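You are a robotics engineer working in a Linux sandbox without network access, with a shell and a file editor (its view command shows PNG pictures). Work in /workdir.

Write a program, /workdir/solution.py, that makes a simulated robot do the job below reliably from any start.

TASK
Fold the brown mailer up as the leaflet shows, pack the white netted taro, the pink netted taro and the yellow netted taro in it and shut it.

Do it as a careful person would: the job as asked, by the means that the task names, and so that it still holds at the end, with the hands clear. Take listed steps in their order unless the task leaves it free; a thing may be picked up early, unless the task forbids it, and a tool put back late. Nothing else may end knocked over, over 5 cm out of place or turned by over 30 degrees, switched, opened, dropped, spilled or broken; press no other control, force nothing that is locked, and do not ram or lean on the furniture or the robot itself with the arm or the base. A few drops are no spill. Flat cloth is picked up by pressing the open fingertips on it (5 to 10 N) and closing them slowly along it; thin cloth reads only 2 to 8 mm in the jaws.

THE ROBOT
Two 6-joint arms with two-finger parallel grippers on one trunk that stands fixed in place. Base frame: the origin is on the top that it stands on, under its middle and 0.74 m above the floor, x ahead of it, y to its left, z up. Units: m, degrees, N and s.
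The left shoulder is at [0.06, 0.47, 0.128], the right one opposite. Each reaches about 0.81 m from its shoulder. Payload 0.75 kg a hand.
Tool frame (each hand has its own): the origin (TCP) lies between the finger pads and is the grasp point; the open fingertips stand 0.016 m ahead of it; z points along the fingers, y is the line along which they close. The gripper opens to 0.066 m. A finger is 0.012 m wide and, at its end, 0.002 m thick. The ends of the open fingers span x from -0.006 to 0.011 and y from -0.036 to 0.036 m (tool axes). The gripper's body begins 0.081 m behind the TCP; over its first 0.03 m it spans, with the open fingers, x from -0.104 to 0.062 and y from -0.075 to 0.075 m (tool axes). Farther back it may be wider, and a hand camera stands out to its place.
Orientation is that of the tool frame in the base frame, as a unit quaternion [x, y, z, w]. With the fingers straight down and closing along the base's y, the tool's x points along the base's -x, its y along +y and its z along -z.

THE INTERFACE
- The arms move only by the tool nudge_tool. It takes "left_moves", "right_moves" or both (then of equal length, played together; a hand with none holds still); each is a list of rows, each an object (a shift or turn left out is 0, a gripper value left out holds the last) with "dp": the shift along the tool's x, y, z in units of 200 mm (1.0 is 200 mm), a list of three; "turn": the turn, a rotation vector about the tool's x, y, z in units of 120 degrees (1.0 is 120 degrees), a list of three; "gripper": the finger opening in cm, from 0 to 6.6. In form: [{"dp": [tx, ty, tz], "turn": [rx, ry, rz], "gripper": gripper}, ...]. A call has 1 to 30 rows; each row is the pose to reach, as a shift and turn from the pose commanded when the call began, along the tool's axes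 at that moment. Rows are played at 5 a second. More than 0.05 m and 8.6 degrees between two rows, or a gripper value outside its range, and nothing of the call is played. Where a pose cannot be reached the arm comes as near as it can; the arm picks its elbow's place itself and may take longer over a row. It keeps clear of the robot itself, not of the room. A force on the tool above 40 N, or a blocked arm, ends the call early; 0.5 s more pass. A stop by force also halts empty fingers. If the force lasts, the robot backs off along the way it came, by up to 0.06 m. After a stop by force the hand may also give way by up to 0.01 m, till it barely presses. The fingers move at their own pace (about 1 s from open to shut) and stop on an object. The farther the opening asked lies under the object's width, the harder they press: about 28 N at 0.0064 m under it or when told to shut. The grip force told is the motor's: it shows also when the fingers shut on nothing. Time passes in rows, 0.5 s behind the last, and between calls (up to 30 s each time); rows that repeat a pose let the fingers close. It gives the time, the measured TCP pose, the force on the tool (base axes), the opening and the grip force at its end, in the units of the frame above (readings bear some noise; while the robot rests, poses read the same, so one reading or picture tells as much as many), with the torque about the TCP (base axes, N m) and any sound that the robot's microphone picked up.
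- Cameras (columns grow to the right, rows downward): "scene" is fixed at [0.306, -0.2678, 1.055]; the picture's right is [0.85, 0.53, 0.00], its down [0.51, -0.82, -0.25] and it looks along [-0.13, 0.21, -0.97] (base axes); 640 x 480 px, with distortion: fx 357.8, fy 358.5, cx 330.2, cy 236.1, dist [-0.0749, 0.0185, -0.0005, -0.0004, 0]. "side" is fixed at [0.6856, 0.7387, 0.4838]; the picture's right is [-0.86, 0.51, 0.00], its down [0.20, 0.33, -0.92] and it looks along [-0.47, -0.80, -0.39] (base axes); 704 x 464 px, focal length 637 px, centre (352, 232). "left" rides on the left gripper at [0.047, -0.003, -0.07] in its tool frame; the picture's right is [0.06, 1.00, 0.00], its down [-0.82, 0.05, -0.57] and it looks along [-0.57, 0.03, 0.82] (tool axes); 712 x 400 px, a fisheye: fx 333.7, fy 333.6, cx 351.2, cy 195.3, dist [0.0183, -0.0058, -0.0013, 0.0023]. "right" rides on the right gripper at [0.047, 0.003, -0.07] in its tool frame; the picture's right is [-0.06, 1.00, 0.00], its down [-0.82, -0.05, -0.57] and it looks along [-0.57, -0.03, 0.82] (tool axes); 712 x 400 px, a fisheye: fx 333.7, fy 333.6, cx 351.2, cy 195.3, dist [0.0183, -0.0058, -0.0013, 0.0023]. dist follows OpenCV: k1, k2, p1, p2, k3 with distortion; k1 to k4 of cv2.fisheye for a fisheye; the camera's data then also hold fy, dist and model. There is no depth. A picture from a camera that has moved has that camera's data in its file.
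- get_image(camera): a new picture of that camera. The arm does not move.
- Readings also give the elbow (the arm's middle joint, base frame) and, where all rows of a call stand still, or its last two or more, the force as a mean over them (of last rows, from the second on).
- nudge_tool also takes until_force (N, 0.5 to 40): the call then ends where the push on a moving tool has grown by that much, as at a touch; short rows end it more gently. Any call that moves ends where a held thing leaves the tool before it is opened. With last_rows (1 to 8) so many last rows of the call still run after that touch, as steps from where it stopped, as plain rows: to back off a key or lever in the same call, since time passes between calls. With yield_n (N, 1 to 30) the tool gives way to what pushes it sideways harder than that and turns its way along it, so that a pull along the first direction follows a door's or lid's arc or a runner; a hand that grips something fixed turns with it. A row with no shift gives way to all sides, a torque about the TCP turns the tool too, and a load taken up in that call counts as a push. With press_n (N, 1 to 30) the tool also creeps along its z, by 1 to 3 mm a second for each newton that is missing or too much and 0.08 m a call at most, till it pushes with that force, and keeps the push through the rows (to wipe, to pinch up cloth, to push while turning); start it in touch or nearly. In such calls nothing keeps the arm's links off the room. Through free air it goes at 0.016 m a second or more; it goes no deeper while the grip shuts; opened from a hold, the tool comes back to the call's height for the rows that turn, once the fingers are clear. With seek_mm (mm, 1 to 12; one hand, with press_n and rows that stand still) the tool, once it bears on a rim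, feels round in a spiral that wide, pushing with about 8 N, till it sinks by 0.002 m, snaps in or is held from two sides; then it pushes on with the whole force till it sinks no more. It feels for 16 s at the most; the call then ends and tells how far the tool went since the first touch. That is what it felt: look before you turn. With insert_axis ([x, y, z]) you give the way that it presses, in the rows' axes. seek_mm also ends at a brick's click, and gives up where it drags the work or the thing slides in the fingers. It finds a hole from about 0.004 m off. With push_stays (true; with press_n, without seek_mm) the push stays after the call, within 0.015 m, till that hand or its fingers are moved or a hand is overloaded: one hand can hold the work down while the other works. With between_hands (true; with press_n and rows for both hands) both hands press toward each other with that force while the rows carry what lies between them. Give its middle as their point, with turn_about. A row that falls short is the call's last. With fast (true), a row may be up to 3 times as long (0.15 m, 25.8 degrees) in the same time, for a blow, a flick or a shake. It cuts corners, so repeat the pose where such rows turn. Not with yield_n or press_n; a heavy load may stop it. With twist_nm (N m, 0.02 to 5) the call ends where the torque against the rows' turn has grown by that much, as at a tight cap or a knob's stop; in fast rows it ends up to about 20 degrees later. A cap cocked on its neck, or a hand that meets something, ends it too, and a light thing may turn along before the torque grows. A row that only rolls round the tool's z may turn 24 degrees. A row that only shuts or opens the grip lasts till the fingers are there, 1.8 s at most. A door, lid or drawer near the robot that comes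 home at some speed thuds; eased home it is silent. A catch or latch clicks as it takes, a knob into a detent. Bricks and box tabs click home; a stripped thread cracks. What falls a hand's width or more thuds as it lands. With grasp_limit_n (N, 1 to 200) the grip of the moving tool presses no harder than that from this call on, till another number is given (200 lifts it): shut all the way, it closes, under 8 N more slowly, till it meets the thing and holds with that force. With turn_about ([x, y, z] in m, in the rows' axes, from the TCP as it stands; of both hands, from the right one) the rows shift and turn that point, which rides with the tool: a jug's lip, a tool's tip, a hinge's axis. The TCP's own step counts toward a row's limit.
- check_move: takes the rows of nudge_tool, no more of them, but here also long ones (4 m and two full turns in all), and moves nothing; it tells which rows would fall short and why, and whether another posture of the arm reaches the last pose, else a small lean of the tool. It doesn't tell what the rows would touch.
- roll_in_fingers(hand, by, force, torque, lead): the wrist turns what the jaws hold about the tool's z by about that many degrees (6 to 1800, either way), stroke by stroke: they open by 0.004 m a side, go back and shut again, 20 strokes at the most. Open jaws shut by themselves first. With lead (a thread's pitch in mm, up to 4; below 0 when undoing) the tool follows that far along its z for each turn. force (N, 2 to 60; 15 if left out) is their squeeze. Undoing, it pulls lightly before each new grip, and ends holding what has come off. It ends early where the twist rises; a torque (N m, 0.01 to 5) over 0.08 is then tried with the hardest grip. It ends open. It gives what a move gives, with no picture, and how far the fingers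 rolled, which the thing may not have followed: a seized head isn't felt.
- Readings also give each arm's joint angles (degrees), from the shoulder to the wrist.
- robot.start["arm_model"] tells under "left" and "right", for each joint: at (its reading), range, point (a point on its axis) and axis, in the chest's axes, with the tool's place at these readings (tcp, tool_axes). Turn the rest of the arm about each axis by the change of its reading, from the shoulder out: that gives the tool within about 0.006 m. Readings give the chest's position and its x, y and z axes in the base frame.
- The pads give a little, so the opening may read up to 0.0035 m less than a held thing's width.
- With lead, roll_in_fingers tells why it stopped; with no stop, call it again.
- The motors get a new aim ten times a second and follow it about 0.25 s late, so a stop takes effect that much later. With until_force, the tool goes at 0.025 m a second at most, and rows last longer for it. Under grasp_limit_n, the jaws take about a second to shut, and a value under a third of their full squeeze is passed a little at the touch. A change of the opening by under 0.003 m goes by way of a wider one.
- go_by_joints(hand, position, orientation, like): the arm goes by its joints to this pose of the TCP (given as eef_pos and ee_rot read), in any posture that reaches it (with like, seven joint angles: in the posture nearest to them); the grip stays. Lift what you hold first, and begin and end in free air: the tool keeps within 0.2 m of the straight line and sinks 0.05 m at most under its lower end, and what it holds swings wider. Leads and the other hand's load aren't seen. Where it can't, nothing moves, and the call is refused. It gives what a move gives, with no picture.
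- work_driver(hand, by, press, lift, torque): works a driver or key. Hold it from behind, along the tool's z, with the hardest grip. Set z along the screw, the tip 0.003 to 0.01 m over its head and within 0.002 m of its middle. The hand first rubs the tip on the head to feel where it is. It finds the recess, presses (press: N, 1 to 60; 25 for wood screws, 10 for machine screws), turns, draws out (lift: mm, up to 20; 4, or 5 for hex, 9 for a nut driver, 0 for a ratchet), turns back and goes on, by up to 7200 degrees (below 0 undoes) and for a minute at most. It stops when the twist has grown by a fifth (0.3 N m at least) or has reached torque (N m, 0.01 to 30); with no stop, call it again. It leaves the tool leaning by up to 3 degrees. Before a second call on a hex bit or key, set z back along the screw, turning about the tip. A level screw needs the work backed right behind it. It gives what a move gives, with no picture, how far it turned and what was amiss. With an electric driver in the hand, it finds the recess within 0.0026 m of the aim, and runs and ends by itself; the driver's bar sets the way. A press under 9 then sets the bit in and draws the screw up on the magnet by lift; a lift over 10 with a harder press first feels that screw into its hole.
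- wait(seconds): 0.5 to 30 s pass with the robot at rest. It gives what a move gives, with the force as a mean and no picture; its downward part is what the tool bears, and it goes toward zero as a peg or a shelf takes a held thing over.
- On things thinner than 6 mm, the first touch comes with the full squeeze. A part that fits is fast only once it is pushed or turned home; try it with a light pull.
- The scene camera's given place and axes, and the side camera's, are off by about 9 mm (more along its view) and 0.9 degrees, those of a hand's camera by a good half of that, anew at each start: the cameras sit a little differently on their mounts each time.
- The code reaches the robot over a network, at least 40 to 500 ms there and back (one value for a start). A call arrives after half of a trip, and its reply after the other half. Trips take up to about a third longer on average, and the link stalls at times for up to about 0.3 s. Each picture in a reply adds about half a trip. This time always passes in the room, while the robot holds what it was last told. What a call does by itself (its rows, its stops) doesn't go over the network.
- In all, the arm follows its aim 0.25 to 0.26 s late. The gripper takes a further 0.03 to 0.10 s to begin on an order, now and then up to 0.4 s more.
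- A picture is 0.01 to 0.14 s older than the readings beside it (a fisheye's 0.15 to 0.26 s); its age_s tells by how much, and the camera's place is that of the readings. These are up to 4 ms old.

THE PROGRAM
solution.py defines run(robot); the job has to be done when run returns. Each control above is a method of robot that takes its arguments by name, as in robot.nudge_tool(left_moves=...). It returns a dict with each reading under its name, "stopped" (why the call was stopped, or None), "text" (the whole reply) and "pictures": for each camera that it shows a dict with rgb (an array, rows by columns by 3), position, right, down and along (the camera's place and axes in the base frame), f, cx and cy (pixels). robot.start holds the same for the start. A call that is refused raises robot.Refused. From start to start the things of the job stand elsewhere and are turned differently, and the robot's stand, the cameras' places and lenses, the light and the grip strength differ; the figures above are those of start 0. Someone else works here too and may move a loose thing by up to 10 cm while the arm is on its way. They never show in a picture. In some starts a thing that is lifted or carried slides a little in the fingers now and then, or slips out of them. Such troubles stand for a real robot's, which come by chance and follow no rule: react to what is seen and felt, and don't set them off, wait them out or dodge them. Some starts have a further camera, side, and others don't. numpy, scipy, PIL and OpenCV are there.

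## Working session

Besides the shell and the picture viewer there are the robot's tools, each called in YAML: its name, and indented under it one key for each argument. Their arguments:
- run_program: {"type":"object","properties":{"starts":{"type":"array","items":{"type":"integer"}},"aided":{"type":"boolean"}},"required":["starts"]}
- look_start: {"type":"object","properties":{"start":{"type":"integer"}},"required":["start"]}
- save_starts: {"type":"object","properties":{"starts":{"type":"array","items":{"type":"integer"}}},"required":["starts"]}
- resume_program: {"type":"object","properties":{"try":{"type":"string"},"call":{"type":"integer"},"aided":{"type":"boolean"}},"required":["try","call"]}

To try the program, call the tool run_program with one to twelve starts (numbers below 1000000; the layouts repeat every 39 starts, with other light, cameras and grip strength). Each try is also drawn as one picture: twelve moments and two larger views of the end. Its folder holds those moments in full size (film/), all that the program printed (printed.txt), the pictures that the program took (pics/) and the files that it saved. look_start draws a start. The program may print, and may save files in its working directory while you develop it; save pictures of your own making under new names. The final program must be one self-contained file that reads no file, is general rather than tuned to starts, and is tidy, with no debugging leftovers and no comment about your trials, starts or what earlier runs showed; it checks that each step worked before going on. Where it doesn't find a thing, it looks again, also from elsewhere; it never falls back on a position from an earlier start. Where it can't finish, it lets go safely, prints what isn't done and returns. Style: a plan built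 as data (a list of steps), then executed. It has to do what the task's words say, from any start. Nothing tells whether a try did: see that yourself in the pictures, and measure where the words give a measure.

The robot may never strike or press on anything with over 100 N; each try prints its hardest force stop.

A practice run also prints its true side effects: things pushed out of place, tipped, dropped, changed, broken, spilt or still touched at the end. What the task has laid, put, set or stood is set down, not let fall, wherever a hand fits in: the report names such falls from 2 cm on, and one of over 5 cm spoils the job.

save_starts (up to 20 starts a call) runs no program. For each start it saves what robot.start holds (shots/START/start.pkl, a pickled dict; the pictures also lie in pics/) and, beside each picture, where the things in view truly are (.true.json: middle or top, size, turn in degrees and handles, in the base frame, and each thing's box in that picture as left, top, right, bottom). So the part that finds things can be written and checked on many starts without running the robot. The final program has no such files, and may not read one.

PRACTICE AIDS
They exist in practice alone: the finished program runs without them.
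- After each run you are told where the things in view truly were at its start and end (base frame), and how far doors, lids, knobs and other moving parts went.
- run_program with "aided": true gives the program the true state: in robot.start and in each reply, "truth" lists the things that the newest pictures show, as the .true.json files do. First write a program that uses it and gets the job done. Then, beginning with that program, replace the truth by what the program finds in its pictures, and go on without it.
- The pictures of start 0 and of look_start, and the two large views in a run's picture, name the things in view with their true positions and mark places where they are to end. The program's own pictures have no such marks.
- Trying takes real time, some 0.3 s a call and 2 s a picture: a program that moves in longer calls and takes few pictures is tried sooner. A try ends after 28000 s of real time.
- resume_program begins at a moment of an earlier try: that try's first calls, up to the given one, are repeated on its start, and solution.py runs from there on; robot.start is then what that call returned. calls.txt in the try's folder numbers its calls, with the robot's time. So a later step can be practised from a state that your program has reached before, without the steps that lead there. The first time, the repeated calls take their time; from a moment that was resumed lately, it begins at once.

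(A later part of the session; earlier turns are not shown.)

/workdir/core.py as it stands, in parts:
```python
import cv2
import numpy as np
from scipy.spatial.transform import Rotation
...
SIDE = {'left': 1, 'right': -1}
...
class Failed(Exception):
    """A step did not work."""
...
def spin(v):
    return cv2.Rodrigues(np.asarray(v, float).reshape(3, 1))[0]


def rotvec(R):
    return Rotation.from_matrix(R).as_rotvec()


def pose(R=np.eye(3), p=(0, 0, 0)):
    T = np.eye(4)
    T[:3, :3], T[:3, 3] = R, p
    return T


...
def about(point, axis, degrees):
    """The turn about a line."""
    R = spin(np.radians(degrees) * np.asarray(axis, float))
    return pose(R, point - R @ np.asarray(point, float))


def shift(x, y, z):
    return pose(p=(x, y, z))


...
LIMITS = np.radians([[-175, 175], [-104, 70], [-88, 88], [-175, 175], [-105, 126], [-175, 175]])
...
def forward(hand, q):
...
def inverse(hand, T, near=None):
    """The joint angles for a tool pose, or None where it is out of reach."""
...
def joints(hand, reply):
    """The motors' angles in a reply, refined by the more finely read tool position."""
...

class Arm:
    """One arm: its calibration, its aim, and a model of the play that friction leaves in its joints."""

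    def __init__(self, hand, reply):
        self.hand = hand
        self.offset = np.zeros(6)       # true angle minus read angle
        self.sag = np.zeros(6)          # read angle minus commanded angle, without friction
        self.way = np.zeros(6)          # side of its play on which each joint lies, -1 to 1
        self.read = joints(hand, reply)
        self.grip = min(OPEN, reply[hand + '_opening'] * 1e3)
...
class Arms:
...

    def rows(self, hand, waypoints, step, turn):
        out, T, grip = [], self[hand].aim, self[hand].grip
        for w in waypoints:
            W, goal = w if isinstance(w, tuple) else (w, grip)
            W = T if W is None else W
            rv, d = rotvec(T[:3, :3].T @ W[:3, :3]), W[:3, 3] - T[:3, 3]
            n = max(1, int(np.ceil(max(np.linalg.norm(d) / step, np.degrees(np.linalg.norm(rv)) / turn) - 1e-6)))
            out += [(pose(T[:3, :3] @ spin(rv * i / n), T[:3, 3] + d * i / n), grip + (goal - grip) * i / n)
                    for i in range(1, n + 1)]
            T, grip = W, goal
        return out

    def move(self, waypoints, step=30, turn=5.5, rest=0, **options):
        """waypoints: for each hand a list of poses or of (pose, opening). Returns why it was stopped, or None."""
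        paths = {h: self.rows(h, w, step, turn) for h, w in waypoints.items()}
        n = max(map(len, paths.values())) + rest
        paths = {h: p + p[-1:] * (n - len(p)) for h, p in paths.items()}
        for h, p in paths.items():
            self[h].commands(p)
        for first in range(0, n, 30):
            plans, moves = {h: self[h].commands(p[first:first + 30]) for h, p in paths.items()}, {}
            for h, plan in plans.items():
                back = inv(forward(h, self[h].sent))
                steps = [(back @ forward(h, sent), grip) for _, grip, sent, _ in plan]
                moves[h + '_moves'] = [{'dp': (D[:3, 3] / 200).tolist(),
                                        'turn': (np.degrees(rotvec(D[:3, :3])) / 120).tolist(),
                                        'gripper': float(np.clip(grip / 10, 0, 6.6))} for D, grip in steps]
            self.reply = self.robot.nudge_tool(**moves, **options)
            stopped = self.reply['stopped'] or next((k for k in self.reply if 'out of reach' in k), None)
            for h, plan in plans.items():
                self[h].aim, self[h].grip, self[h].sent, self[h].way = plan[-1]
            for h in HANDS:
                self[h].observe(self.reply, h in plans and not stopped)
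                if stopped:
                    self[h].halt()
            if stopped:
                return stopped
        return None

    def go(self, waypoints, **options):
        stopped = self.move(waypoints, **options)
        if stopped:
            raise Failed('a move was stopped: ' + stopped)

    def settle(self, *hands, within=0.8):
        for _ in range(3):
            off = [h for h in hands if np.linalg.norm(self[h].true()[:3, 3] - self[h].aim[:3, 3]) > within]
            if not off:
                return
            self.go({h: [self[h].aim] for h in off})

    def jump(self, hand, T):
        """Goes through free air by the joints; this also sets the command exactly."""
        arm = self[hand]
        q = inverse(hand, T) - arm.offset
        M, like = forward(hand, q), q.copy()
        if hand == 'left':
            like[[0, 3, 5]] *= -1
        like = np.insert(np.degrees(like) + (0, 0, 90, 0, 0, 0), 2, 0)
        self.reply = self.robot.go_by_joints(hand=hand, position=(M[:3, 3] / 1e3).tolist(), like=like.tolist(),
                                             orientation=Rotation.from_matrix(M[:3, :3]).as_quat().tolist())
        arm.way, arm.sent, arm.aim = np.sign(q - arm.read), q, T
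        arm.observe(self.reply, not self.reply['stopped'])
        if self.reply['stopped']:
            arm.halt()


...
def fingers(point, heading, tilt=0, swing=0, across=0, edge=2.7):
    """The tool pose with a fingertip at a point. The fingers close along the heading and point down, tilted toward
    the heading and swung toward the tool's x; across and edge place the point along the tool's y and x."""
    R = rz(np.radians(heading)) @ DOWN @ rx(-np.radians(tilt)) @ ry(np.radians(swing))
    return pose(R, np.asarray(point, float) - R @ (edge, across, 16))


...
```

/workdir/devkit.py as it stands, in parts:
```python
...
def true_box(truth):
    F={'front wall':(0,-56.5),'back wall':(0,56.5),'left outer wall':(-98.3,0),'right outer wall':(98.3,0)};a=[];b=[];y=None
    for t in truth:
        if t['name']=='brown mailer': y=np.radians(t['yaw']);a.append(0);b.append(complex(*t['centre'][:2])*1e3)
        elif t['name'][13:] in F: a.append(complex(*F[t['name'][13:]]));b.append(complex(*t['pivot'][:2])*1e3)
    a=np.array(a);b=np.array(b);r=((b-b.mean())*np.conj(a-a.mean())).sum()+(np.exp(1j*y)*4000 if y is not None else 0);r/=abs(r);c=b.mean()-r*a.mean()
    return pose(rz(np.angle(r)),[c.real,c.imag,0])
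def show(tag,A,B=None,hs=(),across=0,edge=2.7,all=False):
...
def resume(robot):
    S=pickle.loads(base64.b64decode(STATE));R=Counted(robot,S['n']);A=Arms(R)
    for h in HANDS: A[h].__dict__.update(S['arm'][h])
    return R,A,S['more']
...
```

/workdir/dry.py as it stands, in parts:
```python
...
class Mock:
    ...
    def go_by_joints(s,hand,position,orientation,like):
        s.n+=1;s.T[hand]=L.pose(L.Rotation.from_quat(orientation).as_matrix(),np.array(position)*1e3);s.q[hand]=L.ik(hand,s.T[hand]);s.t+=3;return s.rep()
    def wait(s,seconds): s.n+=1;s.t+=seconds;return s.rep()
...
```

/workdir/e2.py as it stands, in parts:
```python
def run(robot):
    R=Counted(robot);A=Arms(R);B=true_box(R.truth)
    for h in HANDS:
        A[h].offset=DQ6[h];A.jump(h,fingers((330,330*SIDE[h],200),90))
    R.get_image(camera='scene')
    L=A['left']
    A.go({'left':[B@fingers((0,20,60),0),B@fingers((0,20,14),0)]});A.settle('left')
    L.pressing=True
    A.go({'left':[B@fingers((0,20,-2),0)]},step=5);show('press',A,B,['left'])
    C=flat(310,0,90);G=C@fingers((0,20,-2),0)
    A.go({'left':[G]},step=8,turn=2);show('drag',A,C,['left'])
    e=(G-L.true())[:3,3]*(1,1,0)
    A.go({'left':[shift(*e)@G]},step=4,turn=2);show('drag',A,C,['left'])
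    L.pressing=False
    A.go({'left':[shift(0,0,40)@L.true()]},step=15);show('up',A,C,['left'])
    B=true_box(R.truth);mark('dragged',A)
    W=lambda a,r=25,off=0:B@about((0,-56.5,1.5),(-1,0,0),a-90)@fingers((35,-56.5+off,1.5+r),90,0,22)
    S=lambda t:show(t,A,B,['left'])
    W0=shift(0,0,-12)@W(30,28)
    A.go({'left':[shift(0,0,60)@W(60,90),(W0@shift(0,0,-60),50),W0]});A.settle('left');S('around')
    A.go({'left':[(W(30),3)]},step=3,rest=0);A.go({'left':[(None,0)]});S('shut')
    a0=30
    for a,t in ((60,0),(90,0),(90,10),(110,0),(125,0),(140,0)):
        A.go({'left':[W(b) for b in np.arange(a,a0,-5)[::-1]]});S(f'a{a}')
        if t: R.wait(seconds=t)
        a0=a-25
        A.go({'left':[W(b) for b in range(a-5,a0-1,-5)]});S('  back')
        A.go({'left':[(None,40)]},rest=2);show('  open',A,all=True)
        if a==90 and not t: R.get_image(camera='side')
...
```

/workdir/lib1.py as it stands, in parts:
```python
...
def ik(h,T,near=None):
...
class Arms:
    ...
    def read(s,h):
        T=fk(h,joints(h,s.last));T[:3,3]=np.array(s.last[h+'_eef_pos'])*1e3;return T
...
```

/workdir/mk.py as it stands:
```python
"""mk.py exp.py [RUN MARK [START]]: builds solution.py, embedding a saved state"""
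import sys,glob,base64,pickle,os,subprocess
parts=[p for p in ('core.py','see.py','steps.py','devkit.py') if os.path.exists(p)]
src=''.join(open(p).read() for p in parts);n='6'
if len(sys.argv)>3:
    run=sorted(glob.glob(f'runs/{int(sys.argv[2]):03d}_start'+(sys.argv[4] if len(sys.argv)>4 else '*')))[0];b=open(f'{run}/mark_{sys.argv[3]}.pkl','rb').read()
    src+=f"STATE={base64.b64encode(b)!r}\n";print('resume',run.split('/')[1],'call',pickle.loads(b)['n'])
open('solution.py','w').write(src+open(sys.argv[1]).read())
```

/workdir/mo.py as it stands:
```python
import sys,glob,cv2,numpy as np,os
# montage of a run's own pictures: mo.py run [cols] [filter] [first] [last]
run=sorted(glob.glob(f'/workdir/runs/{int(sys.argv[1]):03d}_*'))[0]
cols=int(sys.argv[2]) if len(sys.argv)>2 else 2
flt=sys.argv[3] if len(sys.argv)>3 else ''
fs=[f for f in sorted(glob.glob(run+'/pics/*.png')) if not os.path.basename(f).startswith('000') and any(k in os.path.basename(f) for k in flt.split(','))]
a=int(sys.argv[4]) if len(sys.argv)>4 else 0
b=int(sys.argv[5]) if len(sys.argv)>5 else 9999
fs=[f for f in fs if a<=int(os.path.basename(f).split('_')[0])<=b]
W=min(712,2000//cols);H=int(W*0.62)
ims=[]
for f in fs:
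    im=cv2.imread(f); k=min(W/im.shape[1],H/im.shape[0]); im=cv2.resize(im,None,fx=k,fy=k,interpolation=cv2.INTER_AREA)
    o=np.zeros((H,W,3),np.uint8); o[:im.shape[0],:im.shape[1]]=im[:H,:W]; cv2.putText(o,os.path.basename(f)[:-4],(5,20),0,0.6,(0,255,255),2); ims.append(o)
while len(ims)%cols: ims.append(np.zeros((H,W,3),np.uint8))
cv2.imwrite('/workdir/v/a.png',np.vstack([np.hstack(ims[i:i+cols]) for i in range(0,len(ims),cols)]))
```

```bash
cd /workdir && python - <<'EOF'
s=open('e2.py').read()
s=s.replace("W=lambda a,r=25,off=0:B@about((0,-56.5,1.5),(-1,0,0),a-90)@fingers((35,-56.5+off,1.5+r),90,0,22)","W=lambda a:B@about((0,-56.5,1.5),(-1,0,0),a-90)@fingers((82,-56.5,36),-90,0,-54)")
s=s.replace("W0=shift(0,0,-12)@W(30,28)","W0=shift(0,0,-10)@W(15)")
s=s.replace("[shift(0,0,60)@W(60,90),(W0@shift(0,0,-60),50),W0]","[shift(0,0,60)@W(60)@shift(0,0,-60),(W0@shift(0,0,-75),50),W0]")
s=s.replace("(W(30),3)","(W(15),3)").replace("a0=30","a0=15")
open('e2.py','w').write(s)
EOF
python mk.py e2.py; python dry.py 6 -v 2>&1 | sed -n '6,11p;24,40p'
```

```text
!! call 9: hands 228 mm apart, body -55 mm over table
9 {'left': [-29, 53, -5, -79, 90, 61]} 228 -55
!! call 10: hands 409 mm apart, body -47 mm over table
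10 {'left': [-29, 52, -4, -79, 90, 60]} 409 -47
!! call 11: hands 414 mm apart, body -30 mm over table
11 {'left': [-29, 52, -4, -79, 90, 60]} 414 -30
20 {'left': [-35, 27, 19, -77, 58, 97]} 362 26
21 {'left': [-41, 18, 32, -92, 40, 127]} 361 29
23 {'left': [-35, 27, 19, -77, 58, 97]} 361 26
24 {'left': [-35, 27, 19, -77, 58, 97]} 362 26
25 {'left': [-35, 27, 19, -77, 58, 97]} 362 26
26 {'left': [-48, 14, 42, -125, 32, 170]} 361 29
27 {'left': [-40, 19, 30, -88, 43, 119]} 361 31
28 {'left': [-40, 19, 30, -88, 43, 119]} 361 35
29 {'left': [-40, 19, 30, -88, 43, 119]} 361 35
Traceback (most recent call last):
  File "/workdir/dry.py", line 70, in <module>
    with contextlib.redirect_stdout(io.StringIO() if '-p' not in sys.argv else sys.stdout): G['run'](m)
                                                                                            ~~~~~~~~^^^
  File "solution.py", line 351, in run
    A.go({'left':[W(b) for b in np.arange(a,a0,-5)[::-1]]});S(f'a{a}')
    ~~~~^^^^^^^^^^^^^^^^^^^^^^^^^^^^^^^^^^^^^^^^^^^^^^^^^^^
  File "solution.py", line 244, in go
```

```bash
cd /workdir && python - <<'EOF'
s=open('core.py').read()
a=s.index("    def jump(self, hand, T):");b=s.index("        M, like = forward")
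s=s[:a]+'''    def postures(self, hand, poses):
        """The postures at the first pose from which the arm can follow all the poses, as (margin, joints)."""
        first, out = inverse(hand, poses[0]), []
        if first is None:
            return out
        for start in (first, first * (1, 1, 1, 1, -1, 1) - np.pi * np.sign(first) * (0, 0, 0, 1, 0, 1)):
            q, margin = start, np.pi
            for T, _ in rows(poses[0], 0, poses, 20, 4):
                before, q = q, inverse(hand, T, q)
                if q is None:
                    return out
                margin = min(margin, (q - LIMITS[:, 0]).min(), (LIMITS[:, 1] - q).min(), 0.6 - np.abs(q - before).max())
            out.append((np.degrees(margin), start))
        return out

    def enter(self, hand, poses):
        """Goes to the first of the poses, which lies in free air, in a posture that suits them all."""
        arm = self[hand]
        ways = self.postures(hand, [arm.aim] + poses)
        if any(margin > 6 and np.abs(q - arm.read).max() < 1 for margin, q in ways):
            return self.go({hand: poses[:1]}, step=38, turn=6.5)
        margin, q = max(self.postures(hand, poses), key=lambda way: way[0], default=(0, None))
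        if margin < 3:
            raise Failed(f'the {hand} arm cannot follow the move from {np.round(poses[0][:3, 3])}')
        self.jump(hand, q)

    def jump(self, hand, q):
        """Goes through free air by the joints; this also sets the command exactly."""
        arm, T = self[hand], forward(hand, q)
        q = q - arm.offset
'''+s[b:]
a=s.index("    def rows(self, hand");b=s.index("    def move(self")
s=s[:a]+s[b:]
s=s.replace("class Arm:\n",'''def rows(T, grip, waypoints, step, turn):
    """Short, even steps through waypoints, each a pose or (pose or None, opening)."""
    out = []
    for w in waypoints:
        W, goal = w if isinstance(w, tuple) else (w, grip)
        W = T if W is None else W
        rv, d = rotvec(T[:3, :3].T @ W[:3, :3]), W[:3, 3] - T[:3, 3]
        n = max(1, int(np.ceil(max(np.linalg.norm(d) / step, np.degrees(np.linalg.norm(rv)) / turn) - 1e-6)))
        out += [(pose(T[:3, :3] @ spin(rv * i / n), T[:3, 3] + d * i / n), grip + (goal - grip) * i / n)
                for i in range(1, n + 1)]
        T, grip = W, goal
    return out


class Arm:
''').replace("self.rows(h, w, step, turn)","rows(self[h].aim, self[h].grip, w, step, turn)")
open('core.py','w').write(s)
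s=open('dry.py').read()
s=s.replace("s.q[hand]=L.ik(hand,s.T[hand]);","s.q[hand]=L.ik(hand,s.T[hand],L.joints(hand,{hand+'_joint angles':like}));print('jump',hand,np.round(np.degrees(s.q[hand])),file=sys.stderr) if V else 0;")
open('dry.py','w').write(s)
s=open('e2.py').read()
s=s.replace("A.jump(h,fingers((330,330*SIDE[h],200),90))","A.jump(h,inverse(h,fingers((330,330*SIDE[h],200),90)))")
s=s.replace("    A.go({'left':[shift(0,0,60)@W(60)@shift(0,0,-60),(W0@shift(0,0,-75),50),W0]})","    A.go({'left':[fingers((330,250,200),90)]});way=[shift(0,0,100)@W(60)@shift(0,0,-60),W0@shift(0,0,-75),W0]\n    A.enter('left',way+[W(a) for a in range(15,141,25)])\n    A.go({'left':[(way[1],50),W0]})")
open('e2.py','w').write(s)
EOF
python mk.py e2.py; python dry.py 6 -v 2>&1 | sed -n '9,16p;32,48p'
```

```text
jump left [ -27.   14.   12.  115.  -73. -106.]
!! call 11: hands 392 mm apart, body -55 mm over table
11 {'left': [-29, 53, -5, 101, -88, -119]} 392 -55
!! call 12: hands 409 mm apart, body -47 mm over table
12 {'left': [-29, 52, -4, 101, -88, -120]} 409 -47
!! call 13: hands 414 mm apart, body -30 mm over table
13 {'left': [-29, 52, -4, 101, -88, -120]} 414 -30
!! call 14: hands 364 mm apart, body -23 mm over table
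27 {'left': [-35, 27, 19, 103, -56, -83]} 362 26
28 {'left': [-48, 14, 42, 55, -30, -10]} 361 29
29 {'left': [-40, 19, 30, 92, -42, -61]} 361 31
30 {'left': [-40, 19, 30, 92, -42, -61]} 361 35
31 {'left': [-40, 19, 30, 92, -42, -61]} 361 35
32 {'left': [-54, 15, 47, 24, -35, 27]} 361 21
33 {'left': [-45, 15, 37, 74, -33, -35]} 363 24
34 {'left': [-45, 15, 37, 74, -33, -35]} 363 33
35 {'left': [-45, 15, 37, 74, -33, -35]} 363 33
!! call 36: hands 365 mm apart, body 7 mm over table
36 {'left': [-59, 20, 51, 4, -48, 53]} 365 7
37 {'left': [-50, 14, 44, 44, -30, 3]} 373 15
38 {'left': [-50, 14, 44, 44, -30, 3]} 373 26
dry ok 40 calls 81 s
```

run_program:
  starts: [6]
  aided: true

```text
start 6: the program crashed; ended at 32 s after 18 calls; force stops 0; side effects: taro box front is still touched; taro box right front ear is still touched; picture: runs/012_start6/film.png
truly, at the start (base frame, m): brown mailer middle [0.242, -0.009, 0.002], turned 87.0 degrees; white netted taro middle [0.17, -0.352, 0.017], turned 163.0 degrees; brown mailer inside top [0.238, -0.009, 0.003], turned 87.0 degrees; pink netted taro middle [0.031, -0.23, 0.017], turned 146.0 degrees; yellow netted taro middle [0.046, 0.275, 0.018], turned 176.0 degrees; brown mailer front wall middle [0.329, -0.014, 0.002], turned to 0.0 degrees (shut 90.0, open 0.0); brown mailer left front ear middle [0.321, -0.134, 0.002], turned to -0.0 degrees (shut 90.0, open 0.0); brown mailer right front ear middle [0.335, 0.105, 0.002], turned to -0.0 degrees (shut 90.0, open 0.0); brown mailer back wall middle [0.154, -0.004, 0.002], turned to -0.0 degrees (shut 90.0, open 0.0); brown mailer left outer wall middle [0.234, -0.139, 0.002], turned to -0.0 degrees (shut 90.0, open 0.0); brown mailer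 right outer wall middle [0.249, 0.12, 0.002], turned to -0.0 degrees (shut 90.0, open 0.0); brown mailer left wall top middle [0.232, -0.174, 0.002], turned to 0.0 degrees (shut 90.0, open 0.0); brown mailer right wall top middle [0.251, 0.155, 0.002], turned to 0.0 degrees (shut 90.0, open 0.0); brown mailer left back ear middle [0.148, -0.124, 0.002], turned to 0.0 degrees (shut 90.0, open 0.0); brown mailer right back ear middle [0.162, 0.115, 0.002], turned to 0.0 degrees (shut 90.0, open 0.0); brown mailer left inner wall middle [0.23, -0.208, 0.002], turned to 0.0 degrees (shut 90.0, open 0.0)
truly, at the end (base frame, m): brown mailer middle [0.296, -0.006, 0.005], turned 87.0 degrees; white netted taro middle [0.17, -0.352, 0.017], turned 163.0 degrees; brown mailer inside top [0.292, -0.006, 0.007], turned 87.0 degrees; pink netted taro middle [0.031, -0.23, 0.017], turned 146.0 degrees; yellow netted taro middle [0.046, 0.275, 0.018], turned 176.0 degrees; brown mailer right front ear middle [0.388, 0.109, 0.012], turned to 0.0 degrees (shut 90.0, open 0.0); brown mailer front wall middle [0.383, -0.011, 0.012], turned to 4.8 degrees (shut 90.0, open 0.0); brown mailer right outer wall middle [0.303, 0.124, 0.005], turned to 0.0 degrees (shut 90.0, open 0.0); brown mailer right wall top middle [0.304, 0.158, 0.005], turned to 0.0 degrees (shut 90.0, open 0.0); brown mailer right inner wall middle [0.306, 0.193, 0.005], turned to 0.0 degrees (shut 90.0, open 0.0); brown mailer right back ear middle [0.216, 0.118, 0.002], turned to 0.0 degrees (shut 90.0, open 0.0); brown mailer back wall middle [0.208, -0.002, 0.002], turned to 1.8 degrees (shut 90.0, open 0.0); brown mailer left front ear middle [0.376, -0.13, 0.012], turned to 0.0 degrees (shut 90.0, open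 0.0); brown mailer left inner wall middle [0.286, -0.205, 0.005], turned to 0.0 degrees (shut 90.0, open 0.0); brown mailer left outer wall middle [0.289, -0.136, 0.005], turned to -0.0 degrees (shut 90.0, open 0.0); brown mailer left wall top middle [0.288, -0.171, 0.005], turned to 0.0 degrees (shut 90.0, open 0.0)
truly, parts that move: brown mailer front wall turns from 90 (shut) to 0 (open) degrees: 0 at the start, 0 to 4.8 on the way, 4.8 at the end; brown mailer left front ear turns from 90 (shut) to 0 (open) degrees: -0 at the start, -0 to -0 on the way, 0 at the end; brown mailer right front ear turns from 90 (shut) to 0 (open) degrees: -0 at the start, -0 to -0 on the way, 0 at the end; brown mailer back wall turns from 90 (shut) to 0 (open) degrees: -0 at the start, -0 to 1.8 on the way, 1.8 at the end; brown mailer left outer wall turns from 90 (shut) to 0 (open) degrees: -0 at the start, -0 to -0 on the way, -0 at the end; brown mailer right outer wall turns from 90 (shut) to 0 (open) degrees: -0 at the start, -0 to -0 on the way, 0 at the end; brown mailer left wall top turns from 90 (shut) to 0 (open) degrees: 0 at the start, 0 to 0 on the way, 0 at the end; brown mailer right wall top turns from 90 (shut) to 0 (open) degrees: 0 at the start, 0 to 0 on the way, 0 at the end
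[press #8] box=[242 -9 2 y87 t0] | l (-1 21 3) e(-1.0 1.1 5.1) F(-1 -1 11) g66
[drag #9] box=[291 -8 2 y87 t0] | l (-7 31 4) e(-6.7 11.5 5.7) F(6 8 8) g66
[drag #10] box=[296 -6 2 y87 t0] | l (4 9 3) e(-2.3 0.8 5.3) F(-6 -2 -0) g66
[up #11] | l (5 9 42) e(0.8 -0.5 -1.7) F(0 1 -4) g66
[around #17] | l (83 -90 -1) e(0.7 -0.3 -1.5) F(-0 -0 2) g50
Traceback (most recent call last):
  File "solution.py", line 378, in run
    A.go({'left':[(W(15),3)]},step=3,rest=0);A.go({'left':[(None,0)]});S('shut')
    ~~~~^^^^^^^^^^^^^^^^^^^^^^^^^^^^^^^^^^^^
  File "solution.py", line 248, in go
    raise Failed('a move was stopped: ' + stopped)
<run_path>.Failed: a move was stopped: stopped in row 4 (left hand): the held thing left the tool; the commanded pose is now the measured one
```

```bash
cd /workdir && python - <<'EOF'
s=open('core.py').read()
s=s.replace("import cv2\n","import re\n\nimport cv2\n",1)
s=s.replace("def move(self, waypoints, step=30, turn=5.5, rest=0, **options):","def move(self, waypoints, step=30, turn=5.5, rest=0, carrying=False, **options):")
s=s.replace("        for first in range(0, n, 30):\n","        first = 0\n        while first < n:\n")
s=s.replace("""            if stopped:
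                return stopped
        return None
""","""            if stopped and (carrying or 'left the tool' not in stopped):
                return stopped
            row = re.search(r'row (\\d+)', stopped or '')
            first += min(int(row[1]), max(1, n - first - 1)) if row else 30
        return None
""")
open('core.py','w').write(s)
s=open('e2.py').read()
a=s.index("    R=Counted");b=s.index("    W=lambda")
s=s[:a]+"    R,A,_=resume(robot);B=true_box(R.truth)\n"+s[b:]
s=s.replace("A.go({'left':[(W(15),3)]},step=3,rest=0);A.go","A.go({'left':[(W(15),16)]},step=3,rest=0);A.go")
open('e3.py','w').write(s)
EOF
python mk.py e3.py 12 dragged; python dry.py 6 2>&1 | tail -1
```

```text
resume 012_start6 call 11
dry ok 43 calls 82 s
```

resume_program:
  try: "012_start6"
  call: 11
  aided: true

```text
start 6: the program ran to its end; ended at 92 s after 34 calls; force stops 0; side effects: taro box right front ear is still touched; picture: runs/013_start6/film.png
truly, at the start (base frame, m): brown mailer middle [0.242, -0.009, 0.002], turned 87.0 degrees; white netted taro middle [0.17, -0.352, 0.017], turned 163.0 degrees; brown mailer inside top [0.238, -0.009, 0.003], turned 87.0 degrees; pink netted taro middle [0.031, -0.23, 0.017], turned 146.0 degrees; yellow netted taro middle [0.046, 0.275, 0.018], turned 176.0 degrees; brown mailer front wall middle [0.329, -0.014, 0.002], turned to 0.0 degrees (shut 90.0, open 0.0); brown mailer left front ear middle [0.321, -0.134, 0.002], turned to -0.0 degrees (shut 90.0, open 0.0); brown mailer right front ear middle [0.335, 0.105, 0.002], turned to -0.0 degrees (shut 90.0, open 0.0); brown mailer back wall middle [0.154, -0.004, 0.002], turned to -0.0 degrees (shut 90.0, open 0.0); brown mailer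 left outer wall middle [0.234, -0.139, 0.002], turned to -0.0 degrees (shut 90.0, open 0.0); brown mailer right outer wall middle [0.249, 0.12, 0.002], turned to -0.0 degrees (shut 90.0, open 0.0); brown mailer left wall top middle [0.232, -0.174, 0.002], turned to 0.0 degrees (shut 90.0, open 0.0); brown mailer right wall top middle [0.251, 0.155, 0.002], turned to 0.0 degrees (shut 90.0, open 0.0); brown mailer left back ear middle [0.148, -0.124, 0.002], turned to 0.0 degrees (shut 90.0, open 0.0); brown mailer right back ear middle [0.162, 0.115, 0.002], turned to 0.0 degrees (shut 90.0, open 0.0); brown mailer left inner wall middle [0.23, -0.208, 0.002], turned to 0.0 degrees (shut 90.0, open 0.0)
truly, at the end (base frame, m): brown mailer middle [0.277, -0.022, 0.002], turned 90.0 degrees; white netted taro middle [0.17, -0.352, 0.017], turned 163.0 degrees; brown mailer inside top [0.273, -0.022, 0.003], turned 90.0 degrees; pink netted taro middle [0.031, -0.23, 0.017], turned 146.0 degrees; yellow netted taro middle [0.046, 0.275, 0.018], turned 176.0 degrees; brown mailer right front ear middle [0.342, 0.098, 0.03], turned to 1.4 degrees (shut 90.0, open 0.0); brown mailer right outer wall middle [0.277, 0.108, 0.002], turned to -0.0 degrees (shut 90.0, open 0.0); brown mailer right wall top middle [0.277, 0.143, 0.002], turned to 0.0 degrees (shut 90.0, open 0.0); brown mailer front wall middle [0.344, -0.021, 0.031], turned to 71.6 degrees (shut 90.0, open 0.0); brown mailer right inner wall middle [0.276, 0.177, 0.002], turned to 1.0 degrees (shut 90.0, open 0.0); brown mailer right back ear middle [0.19, 0.098, 0.002], turned to 0.9 degrees (shut 90.0, open 0.0); brown mailer back wall middle [0.189, -0.022, 0.002], turned to -0.0 degrees (shut 90.0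, open 0.0); brown mailer left front ear middle [0.344, -0.141, 0.03], turned to -0.5 degrees (shut 90.0, open 0.0); brown mailer right lid wing middle [0.102, 0.087, 0.002], turned to 0.9 degrees (shut 90.0, open 0.0); brown mailer left inner wall middle [0.279, -0.221, 0.002], turned to -0.0 degrees (shut 90.0, open 0.0); brown mailer left outer wall middle [0.278, -0.152, 0.002], turned to 0.0 degrees (shut 90.0, open 0.0)
truly, parts that move: brown mailer front wall turns from 90 (shut) to 0 (open) degrees: 0 at the start, 0 to 134.9 on the way, 71.6 at the end; brown mailer left front ear turns from 90 (shut) to 0 (open) degrees: -0 at the start, -0.5 to -0 on the way, -0.5 at the end; brown mailer right front ear turns from 90 (shut) to 0 (open) degrees: -0 at the start, -3.9 to 2.1 on the way, 1.4 at the end; brown mailer back wall turns from 90 (shut) to 0 (open) degrees: -0 at the start, -0.4 to 4 on the way, -0 at the end; brown mailer left outer wall turns from 90 (shut) to 0 (open) degrees: -0 at the start, -0.1 to -0 on the way, 0 at the end; brown mailer right outer wall turns from 90 (shut) to 0 (open) degrees: -0 at the start, -13.6 to 1 on the way, -0 at the end; brown mailer left wall top turns from 90 (shut) to 0 (open) degrees: 0 at the start, 0 to 0 on the way, 0 at the end; brown mailer right wall top turns from 90 (shut) to 0 (open) degrees: 0 at the start, 0 to 5.8 on the way, 0 at the end
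[around #16] box=[299 -4 2 y87 t0] | l (82 -90 0) e(-0.4 0.2 -0.4) F(-2 -5 -4) g50
[shut #18] box=[297 -4 2 y88 t1] F=12.0 | l (82 -89 11) e(0.1 0.9 1.1) F(2 9 3) g2
[a60 #19] box=[301 -4 4 y87 t1] B=1.3 F=57.6 | l (82 -76 35) e(0.4 -2.7 3.4) F(-2 -7 -2) g2
[  back #20] box=[299 -5 2 y88 t0] B=-0.0 F=34.7 | l (82 -85 22) e(-0.5 -0.1 1.1) F(5 7 7) g2
[  open #21] box=[298 -5 2 y88 t0] F=26.3
[a90 #23] box=[298 -5 5 y86 t2] B=2.3 F=87.8 RBe=0.9 Ro=1.0 Rw=0.9 | l (82 -58 39) e(-0.1 -1.7 2.9) F(-2 -6 -1) g2
[  back #24] box=[294 -6 2 y86 t0] B=-0.0 F=65.0 | l (80 -67 32) e(-1.9 3.8 -1.3) F(3 7 4) g2
[  open #25] box=[286 -4 2 y88 t0] F=42.4 RBe=0.9 Rw=0.9
[a90 #28] box=[295 -7 2 y87 t0] F=88.6 | l (80 -55 44) e(-2.2 1.2 8.0) F(-1 -1 6) g2
[  back #30] box=[297 -8 2 y87 t0] F=62.5 | l (78 -75 39) e(-3.9 -4.2 6.4) F(1 4 16) g2
[  open #31] box=[297 -8 2 y87 t0] F=51.5 RBe=0.9 Rw=0.9
[a110 #33] box=[294 -16 8 y86 t5] B=3.9 F=105.3 Ro=0.1 | l (79 -46 36) e(-2.8 -1.7 2.3) F(-2 -5 -3) g2
[  back #34] box=[297 -14 5 y87 t3] B=2.9 F=82.4 | l (82 -58 33) e(-0.3 1.3 -3.3) F(3 5 2) g2
[  open #35] box=[286 -14 2 y89 t0] B=-0.0 F=55.2 RBe=0.9 Rw=0.9
[a125 #37] box=[301 -16 2 y86 t0] F=127.0 | l (78 -36 36) e(-4.1 0.5 6.5) F(2 2 14) g2
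[  back #38] box=[303 -18 2 y86 t0] F=102.4 RFe=2.1 | l (76 -54 44) e(-5.7 -3.3 8.4) F(1 5 15) g2
[  open #39] box=[288 -14 2 y91 t0] F=68.0 RBe=0.9 RFe=1.6 Rw=0.9
[a140 #41] box=[288 -20 23 y88 t3] F=134.9 RFe=-1.6 Ri=8.8 Ro=-13.5 Rt=5.8 | l (83 -34 35) e(1.0 -3.6 11.7) F(11 5 28) g2
[  back #42] box=[286 -23 5 y87 t2] B=1.9 F=112.7 Ri=1.0 Ro=0.0 Rt=0.0 | l (79 -38 23) e(-3.5 3.8 -9.6) F(-0 1 -4) g2
[  open #43] box=[277 -22 2 y90 t0] B=-0.0 F=71.8 RBe=0.9 RFe=1.5 Ri=1.0 Rw=0.9
[wait #44] box=[277 -22 2 y90 t0] F=71.6 RBe=0.9 RFe=1.4 Ri=1.0 Rw=0.9
```

```bash
cd /workdir && python mo.py 13 2 side
```

```text
(no output)
```

View /workdir/v/a.png

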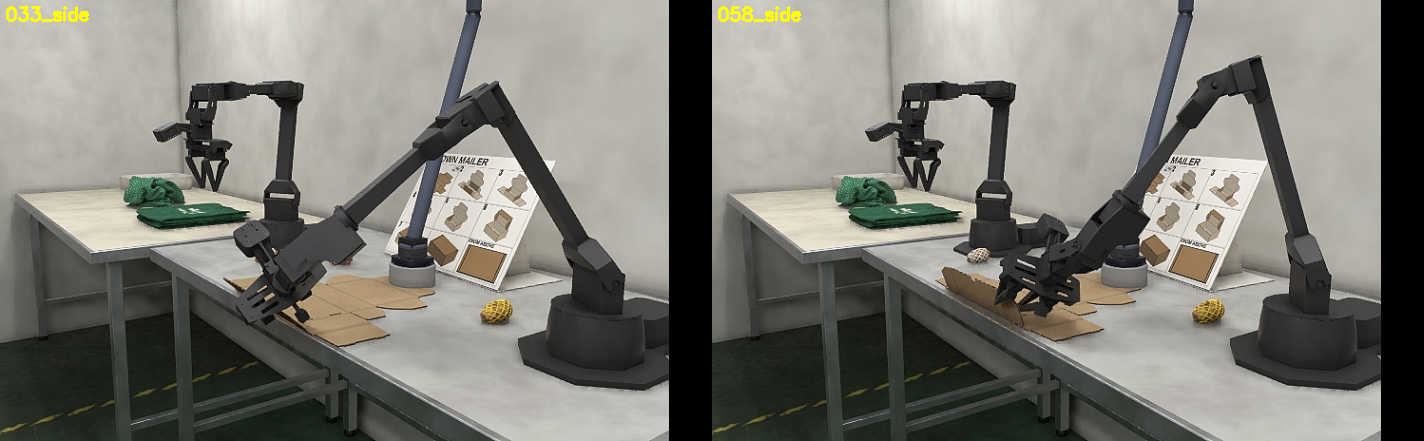

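```bash
cd /workdir && cat > e3.py <<'EOF'
def run(robot):
    R,A,_=resume(robot);B=true_box(R.truth)
    W=lambda a:B@about((0,-56.5,1.5),(-1,0,0),a-90)@fingers((80,-56.5,42),-90,0,-48)
    S=lambda t:show(t,A,B,['left'])
    W0=shift(0,0,-10)@W(20)
    A.go({'left':[fingers((330,250,200),90)]});way=[shift(0,0,100)@W(60)@shift(0,0,-60),W0@shift(0,0,-75),W0]
    A.enter('left',way+[W(a) for a in range(20,146,25)])
    A.go({'left':[(way[1],50),W0]});A.settle('left')
    A.go({'left':[(W(20),16)]},step=3,rest=0);A.go({'left':[(None,0)]});S('shut')
    a0=20
    for a,t in ((120,0),(120,0),(120,0),(120,5),(120,15),(120,30),(120,60),(145,0),(145,20)):
        A.go({'left':[W(b) for b in np.arange(a,a0,-5)[::-1]]});S(f'a{a} {t}s')
        while t>0: R.wait(seconds=min(t,30));t-=30
        a0=50
        A.go({'left':[W(b) for b in range(a-5,a0-1,-5)]});show('  back',A)
    R.wait(seconds=20);show('wait',A)
    A.go({'left':[W(b) for b in range(55,86,5)]});A.go({'left':[(None,50)]},rest=2);show('  open',A,all=True)
    R.wait(seconds=30);show('wait',A,all=True)
EOF
python mk.py e3.py 12 dragged; python dry.py 6 2>&1 | tail -4
```

```text
resume 012_start6 call 11
    ~~~~~~~^^^^^^^^^^^^^^^^^^^^^^^^^^^^^^^^^^^^^^^^^^^^^
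  File "solution.py", line 285, in enter
    raise Failed(f'the {hand} arm cannot follow the move from {np.round(poses[0][:3, 3])}')
Failed: the left arm cannot follow the move from [406. 123. 182.]
```

resume_program:
  try: "012_start6"
  call: 11
  aided: true

```text
start 6: the program crashed; ended at 20 s after 1 calls; force stops 0; side effects: none; picture: runs/014_start6/film.png
truly, at the start (base frame, m): brown mailer middle [0.242, -0.009, 0.002], turned 87.0 degrees; white netted taro middle [0.17, -0.352, 0.017], turned 163.0 degrees; brown mailer inside top [0.238, -0.009, 0.003], turned 87.0 degrees; pink netted taro middle [0.031, -0.23, 0.017], turned 146.0 degrees; yellow netted taro middle [0.046, 0.275, 0.018], turned 176.0 degrees; brown mailer front wall middle [0.329, -0.014, 0.002], turned to 0.0 degrees (shut 90.0, open 0.0); brown mailer left front ear middle [0.321, -0.134, 0.002], turned to -0.0 degrees (shut 90.0, open 0.0); brown mailer right front ear middle [0.335, 0.105, 0.002], turned to -0.0 degrees (shut 90.0, open 0.0); brown mailer back wall middle [0.154, -0.004, 0.002], turned to -0.0 degrees (shut 90.0, open 0.0); brown mailer left outer wall middle [0.234, -0.139, 0.002], turned to -0.0 degrees (shut 90.0, open 0.0); brown mailer right outer wall middle [0.249, 0.12, 0.002], turned to -0.0 degrees (shut 90.0, open 0.0); brown mailer left wall top middle [0.232, -0.174, 0.002], turned to 0.0 degrees (shut 90.0, open 0.0); brown mailer right wall top middle [0.251, 0.155, 0.002], turned to 0.0 degrees (shut 90.0, open 0.0); brown mailer left back ear middle [0.148, -0.124, 0.002], turned to 0.0 degrees (shut 90.0, open 0.0); brown mailer right back ear middle [0.162, 0.115, 0.002], turned to 0.0 degrees (shut 90.0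, open 0.0); brown mailer left inner wall middle [0.23, -0.208, 0.002], turned to 0.0 degrees (shut 90.0, open 0.0)
truly, at the end (base frame, m): brown mailer middle [0.299, -0.004, 0.002], turned 87.0 degrees; white netted taro middle [0.17, -0.352, 0.017], turned 163.0 degrees; brown mailer inside top [0.295, -0.004, 0.003], turned 87.0 degrees; pink netted taro middle [0.031, -0.23, 0.017], turned 146.0 degrees; yellow netted taro middle [0.046, 0.275, 0.018], turned 176.0 degrees; brown mailer right inner wall middle [0.308, 0.195, 0.002], turned to -0.0 degrees (shut 90.0, open 0.0); brown mailer right wall top middle [0.307, 0.16, 0.002], turned to -0.0 degrees (shut 90.0, open 0.0); brown mailer left inner wall middle [0.289, -0.203, 0.002], turned to 0.0 degrees (shut 90.0, open 0.0); brown mailer right outer wall middle [0.305, 0.125, 0.002], turned to 0.0 degrees (shut 90.0, open 0.0); brown mailer right front ear middle [0.391, 0.111, 0.002], turned to 0.0 degrees (shut 90.0, open 0.0); brown mailer left wall top middle [0.291, -0.169, 0.002], turned to 0.0 degrees (shut 90.0, open 0.0); brown mailer right back ear middle [0.218, 0.12, 0.002], turned to 0.0 degrees (shut 90.0, open 0.0); brown mailer left outer wall middle [0.293, -0.134, 0.002], turned to 0.0 degrees (shut 90.0, open 0.0); brown mailer left front ear middle [0.38, -0.128, 0.002], turned to 0.0 degrees (shut 90.0, open 0.0); brown mailer left back ear middle [0.207, -0.12, 0.002], turned to 0.0 degrees (shut 90.0, open 0.0); brown mailer right lid wing middle [0.129, 0.114, 0.002], turned to 0.0 degrees (shut 90.0, open 0.0)
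truly, parts that move: brown mailer front wall turns from 90 (shut) to 0 (open) degrees: 0 at the start, 0 to 0.1 on the way, 0.1 at the end; brown mailer left front ear turns from 90 (shut) to 0 (open) degrees: -0 at the start, -0 to -0 on the way, 0 at the end; brown mailer right front ear turns from 90 (shut) to 0 (open) degrees: -0 at the start, -0 to -0 on the way, 0 at the end; brown mailer back wall turns from 90 (shut) to 0 (open) degrees: -0 at the start, -0 to -0 on the way, 0 at the end; brown mailer left outer wall turns from 90 (shut) to 0 (open) degrees: -0 at the start, -0 to -0 on the way, 0 at the end; brown mailer right outer wall turns from 90 (shut) to 0 (open) degrees: -0 at the start, -0 to -0 on the way, 0 at the end; brown mailer left wall top turns from 90 (shut) to 0 (open) degrees: 0 at the start, 0 to 0 on the way, 0 at the end; brown mailer right wall top turns from 90 (shut) to 0 (open) degrees: 0 at the start, 0 to 0 on the way, -0 at the end
Traceback (most recent call last):
  File "solution.py", line 368, in run
    A.enter('left',way+[W(a) for a in range(20,146,25)])
    ~~~~~~~^^^^^^^^^^^^^^^^^^^^^^^^^^^^^^^^^^^^^^^^^^^^^
  File "solution.py", line 285, in enter
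    raise Failed(f'the {hand} arm cannot follow the move from {np.round(poses[0][:3, 3])}')
<run_path>.Failed: the left arm cannot follow the move from [409. 125. 182.]
```

```bash
cd /workdir && sed -i 's/(80,-56.5,42),-90,0,-48/(80,-56.5,42),-90,0,-53/; s/(145,0),(145,20)/(141,0),(141,20)/; s/range(20,146,25)/range(20,142,20)/' e3.py && python mk.py e3.py 12 dragged; python dry.py 6 2>&1 | tail -4
```

```text
resume 012_start6 call 11
!! call 15: hands 412 mm apart, body -38 mm over table
!! call 16: hands 418 mm apart, body -20 mm over table
!! call 17: hands 359 mm apart, body -12 mm over table
dry ok 44 calls 277 s
```

resume_program:
  try: "012_start6"
  call: 11
  aided: true

```text
start 6: the program ran to its end; ended at 289 s after 36 calls; force stops 0; side effects: none; picture: runs/015_start6/film.png
truly, at the start (base frame, m): brown mailer middle [0.242, -0.009, 0.002], turned 87.0 degrees; white netted taro middle [0.17, -0.352, 0.017], turned 163.0 degrees; brown mailer inside top [0.238, -0.009, 0.003], turned 87.0 degrees; pink netted taro middle [0.031, -0.23, 0.017], turned 146.0 degrees; yellow netted taro middle [0.046, 0.275, 0.018], turned 176.0 degrees; brown mailer front wall middle [0.329, -0.014, 0.002], turned to 0.0 degrees (shut 90.0, open 0.0); brown mailer left front ear middle [0.321, -0.134, 0.002], turned to -0.0 degrees (shut 90.0, open 0.0); brown mailer right front ear middle [0.335, 0.105, 0.002], turned to -0.0 degrees (shut 90.0, open 0.0); brown mailer back wall middle [0.154, -0.004, 0.002], turned to -0.0 degrees (shut 90.0, open 0.0); brown mailer left outer wall middle [0.234, -0.139, 0.002], turned to -0.0 degrees (shut 90.0, open 0.0); brown mailer right outer wall middle [0.249, 0.12, 0.002], turned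 to -0.0 degrees (shut 90.0, open 0.0); brown mailer left wall top middle [0.232, -0.174, 0.002], turned to 0.0 degrees (shut 90.0, open 0.0); brown mailer right wall top middle [0.251, 0.155, 0.002], turned to 0.0 degrees (shut 90.0, open 0.0); brown mailer left back ear middle [0.148, -0.124, 0.002], turned to 0.0 degrees (shut 90.0, open 0.0); brown mailer right back ear middle [0.162, 0.115, 0.002], turned to 0.0 degrees (shut 90.0, open 0.0); brown mailer left inner wall middle [0.23, -0.208, 0.002], turned to 0.0 degrees (shut 90.0, open 0.0)
truly, at the end (base frame, m): brown mailer middle [0.303, -0.013, 0.002], turned 88.0 degrees; white netted taro middle [0.17, -0.352, 0.017], turned 163.0 degrees; brown mailer inside top [0.299, -0.013, 0.003], turned 88.0 degrees; pink netted taro middle [0.031, -0.23, 0.017], turned 146.0 degrees; yellow netted taro middle [0.046, 0.275, 0.018], turned 176.0 degrees; brown mailer right front ear middle [0.369, 0.105, 0.031], turned to -1.5 degrees (shut 90.0, open 0.0); brown mailer right outer wall middle [0.307, 0.117, 0.002], turned to 0.7 degrees (shut 90.0, open 0.0); brown mailer front wall middle [0.365, -0.015, 0.032], turned to 80.7 degrees (shut 90.0, open 0.0); brown mailer right wall top middle [0.308, 0.152, 0.002], turned to -0.1 degrees (shut 90.0, open 0.0); brown mailer right inner wall middle [0.309, 0.186, 0.003], turned to 1.2 degrees (shut 90.0, open 0.0); brown mailer right back ear middle [0.22, 0.109, 0.002], turned to 1.3 degrees (shut 90.0, open 0.0); brown mailer back wall middle [0.215, -0.011, 0.002], turned to 0.0 degrees (shut 90.0, open 0.0); brown mailer left front ear middle [0.362, -0.135, 0.031], turned to -1.4 degrees (shut 90.0, open 0.0); brown mailer left outer wall middle [0.3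, -0.143, 0.002], turned to 0.0 degrees (shut 90.0, open 0.0); brown mailer right lid wing middle [0.132, 0.102, 0.002], turned to 1.4 degrees (shut 90.0, open 0.0); brown mailer left inner wall middle [0.298, -0.212, 0.002], turned to -0.0 degrees (shut 90.0, open 0.0)
truly, parts that move: brown mailer front wall turns from 90 (shut) to 0 (open) degrees: 0 at the start, 0 to 135.7 on the way, 80.7 at the end; brown mailer left front ear turns from 90 (shut) to 0 (open) degrees: -0 at the start, -1.6 to -0 on the way, -1.4 at the end; brown mailer right front ear turns from 90 (shut) to 0 (open) degrees: -0 at the start, -2.5 to 1 on the way, -1.5 at the end; brown mailer back wall turns from 90 (shut) to 0 (open) degrees: -0 at the start, -0.2 to 4.2 on the way, 0 at the end; brown mailer left outer wall turns from 90 (shut) to 0 (open) degrees: -0 at the start, -0.3 to 0.2 on the way, 0 at the end; brown mailer right outer wall turns from 90 (shut) to 0 (open) degrees: -0 at the start, -0 to 1.7 on the way, 0.7 at the end; brown mailer left wall top turns from 90 (shut) to 0 (open) degrees: 0 at the start, 0 to 0 on the way, -0 at the end; brown mailer right wall top turns from 90 (shut) to 0 (open) degrees: 0 at the start, -1.3 to 0.3 on the way, -0.1 at the end
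[shut #19] box=[296 -5 3 y87 t2] B=1.5 F=15.9 | l (79 -93 17) e(-1.2 1.3 2.1) F(1 3 -1) g2
[a120 0s #20] box=[298 -5 3 y86 t2] F=119.0 | l (81 -38 39) e(0.8 -1.3 2.1) F(-3 -4 -2) g2
[  back #21] box=[296 -7 2 y87 t0] B=-0.0 F=50.0
[a120 0s #22] box=[298 -4 2 y86 t1] F=119.5 | l (83 -39 36) e(2.9 -3.1 -0.5) F(-2 -4 -2) g2
[  back #23] box=[296 -11 4 y88 t1] F=50.2 RBe=1.4 Ro=1.4
[a120 0s #24] box=[297 -6 4 y86 t2] B=1.5 F=118.6 Rw=1.2 | l (81 -39 37) e(1.4 -2.4 0.8) F(-2 -4 -1) g2
[  back #25] box=[297 -12 4 y87 t1] B=-0.1 F=50.5
[a120 5s #26] box=[296 -7 4 y85 t2] B=1.8 F=118.5 | l (82 -38 37) e(1.5 -2.0 0.9) F(-3 -4 -3) g2
[  back #28] box=[296 -11 3 y87 t1] B=-0.1 F=49.8
[a120 15s #29] box=[297 -7 4 y86 t2] B=2.0 F=117.9 | l (83 -40 37) e(2.9 -3.3 0.8) F(-4 -5 -2) g2
[  back #31] box=[295 -12 4 y87 t1] B=-0.1 F=50.2
[a120 30s #32] box=[297 -10 6 y85 t2] B=2.1 F=117.7 | l (81 -41 37) e(1.2 -4.7 0.9) F(-2 -6 -3) g2
[  back #34] box=[299 -15 4 y88 t1] B=-0.1 F=50.7
[a120 60s #35] box=[295 -14 9 y85 t4] B=2.9 F=116.4 lid=0.8 | l (79 -39 41) e(-1.3 -2.6 4.3) F(-1 -4 -1) g2
[  back #38] box=[301 -16 4 y88 t1] B=-0.1 F=50.9
[a141 0s #39] box=[296 -14 10 y86 t5] B=4.2 F=135.3 RFe=-0.9 Ri=1.7 Ro=0.3 Rt=-0.9 | l (81 -30 35) e(0.7 -5.4 8.2) F(4 0 14) g2
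[  back #40] box=[295 -18 4 y87 t1] B=-0.1 F=50.8 LFe=-0.9 Ro=1.3
[a141 20s #41] box=[293 -13 10 y85 t5] B=3.5 F=135.3 Ro=0.1 | l (83 -30 34) e(2.9 -4.7 6.9) F(9 3 23) g2
[  back #43] box=[296 -21 5 y88 t2] B=-0.1 F=51.1 Ro=1.7 Rt=-0.1
[wait #44] box=[300 -22 4 y88 t1] RFe=-2.5
[  open #46] box=[303 -13 2 y88 t0] F=80.7 LFe=-1.4 RBe=1.3 RFe=-1.5 Ri=1.2 Ro=0.7 Rw=1.4
[wait #47] box=[303 -13 2 y88 t0] F=80.7 LFe=-1.4 RBe=1.3 RFe=-1.5 Ri=1.2 Rw=1.4
```

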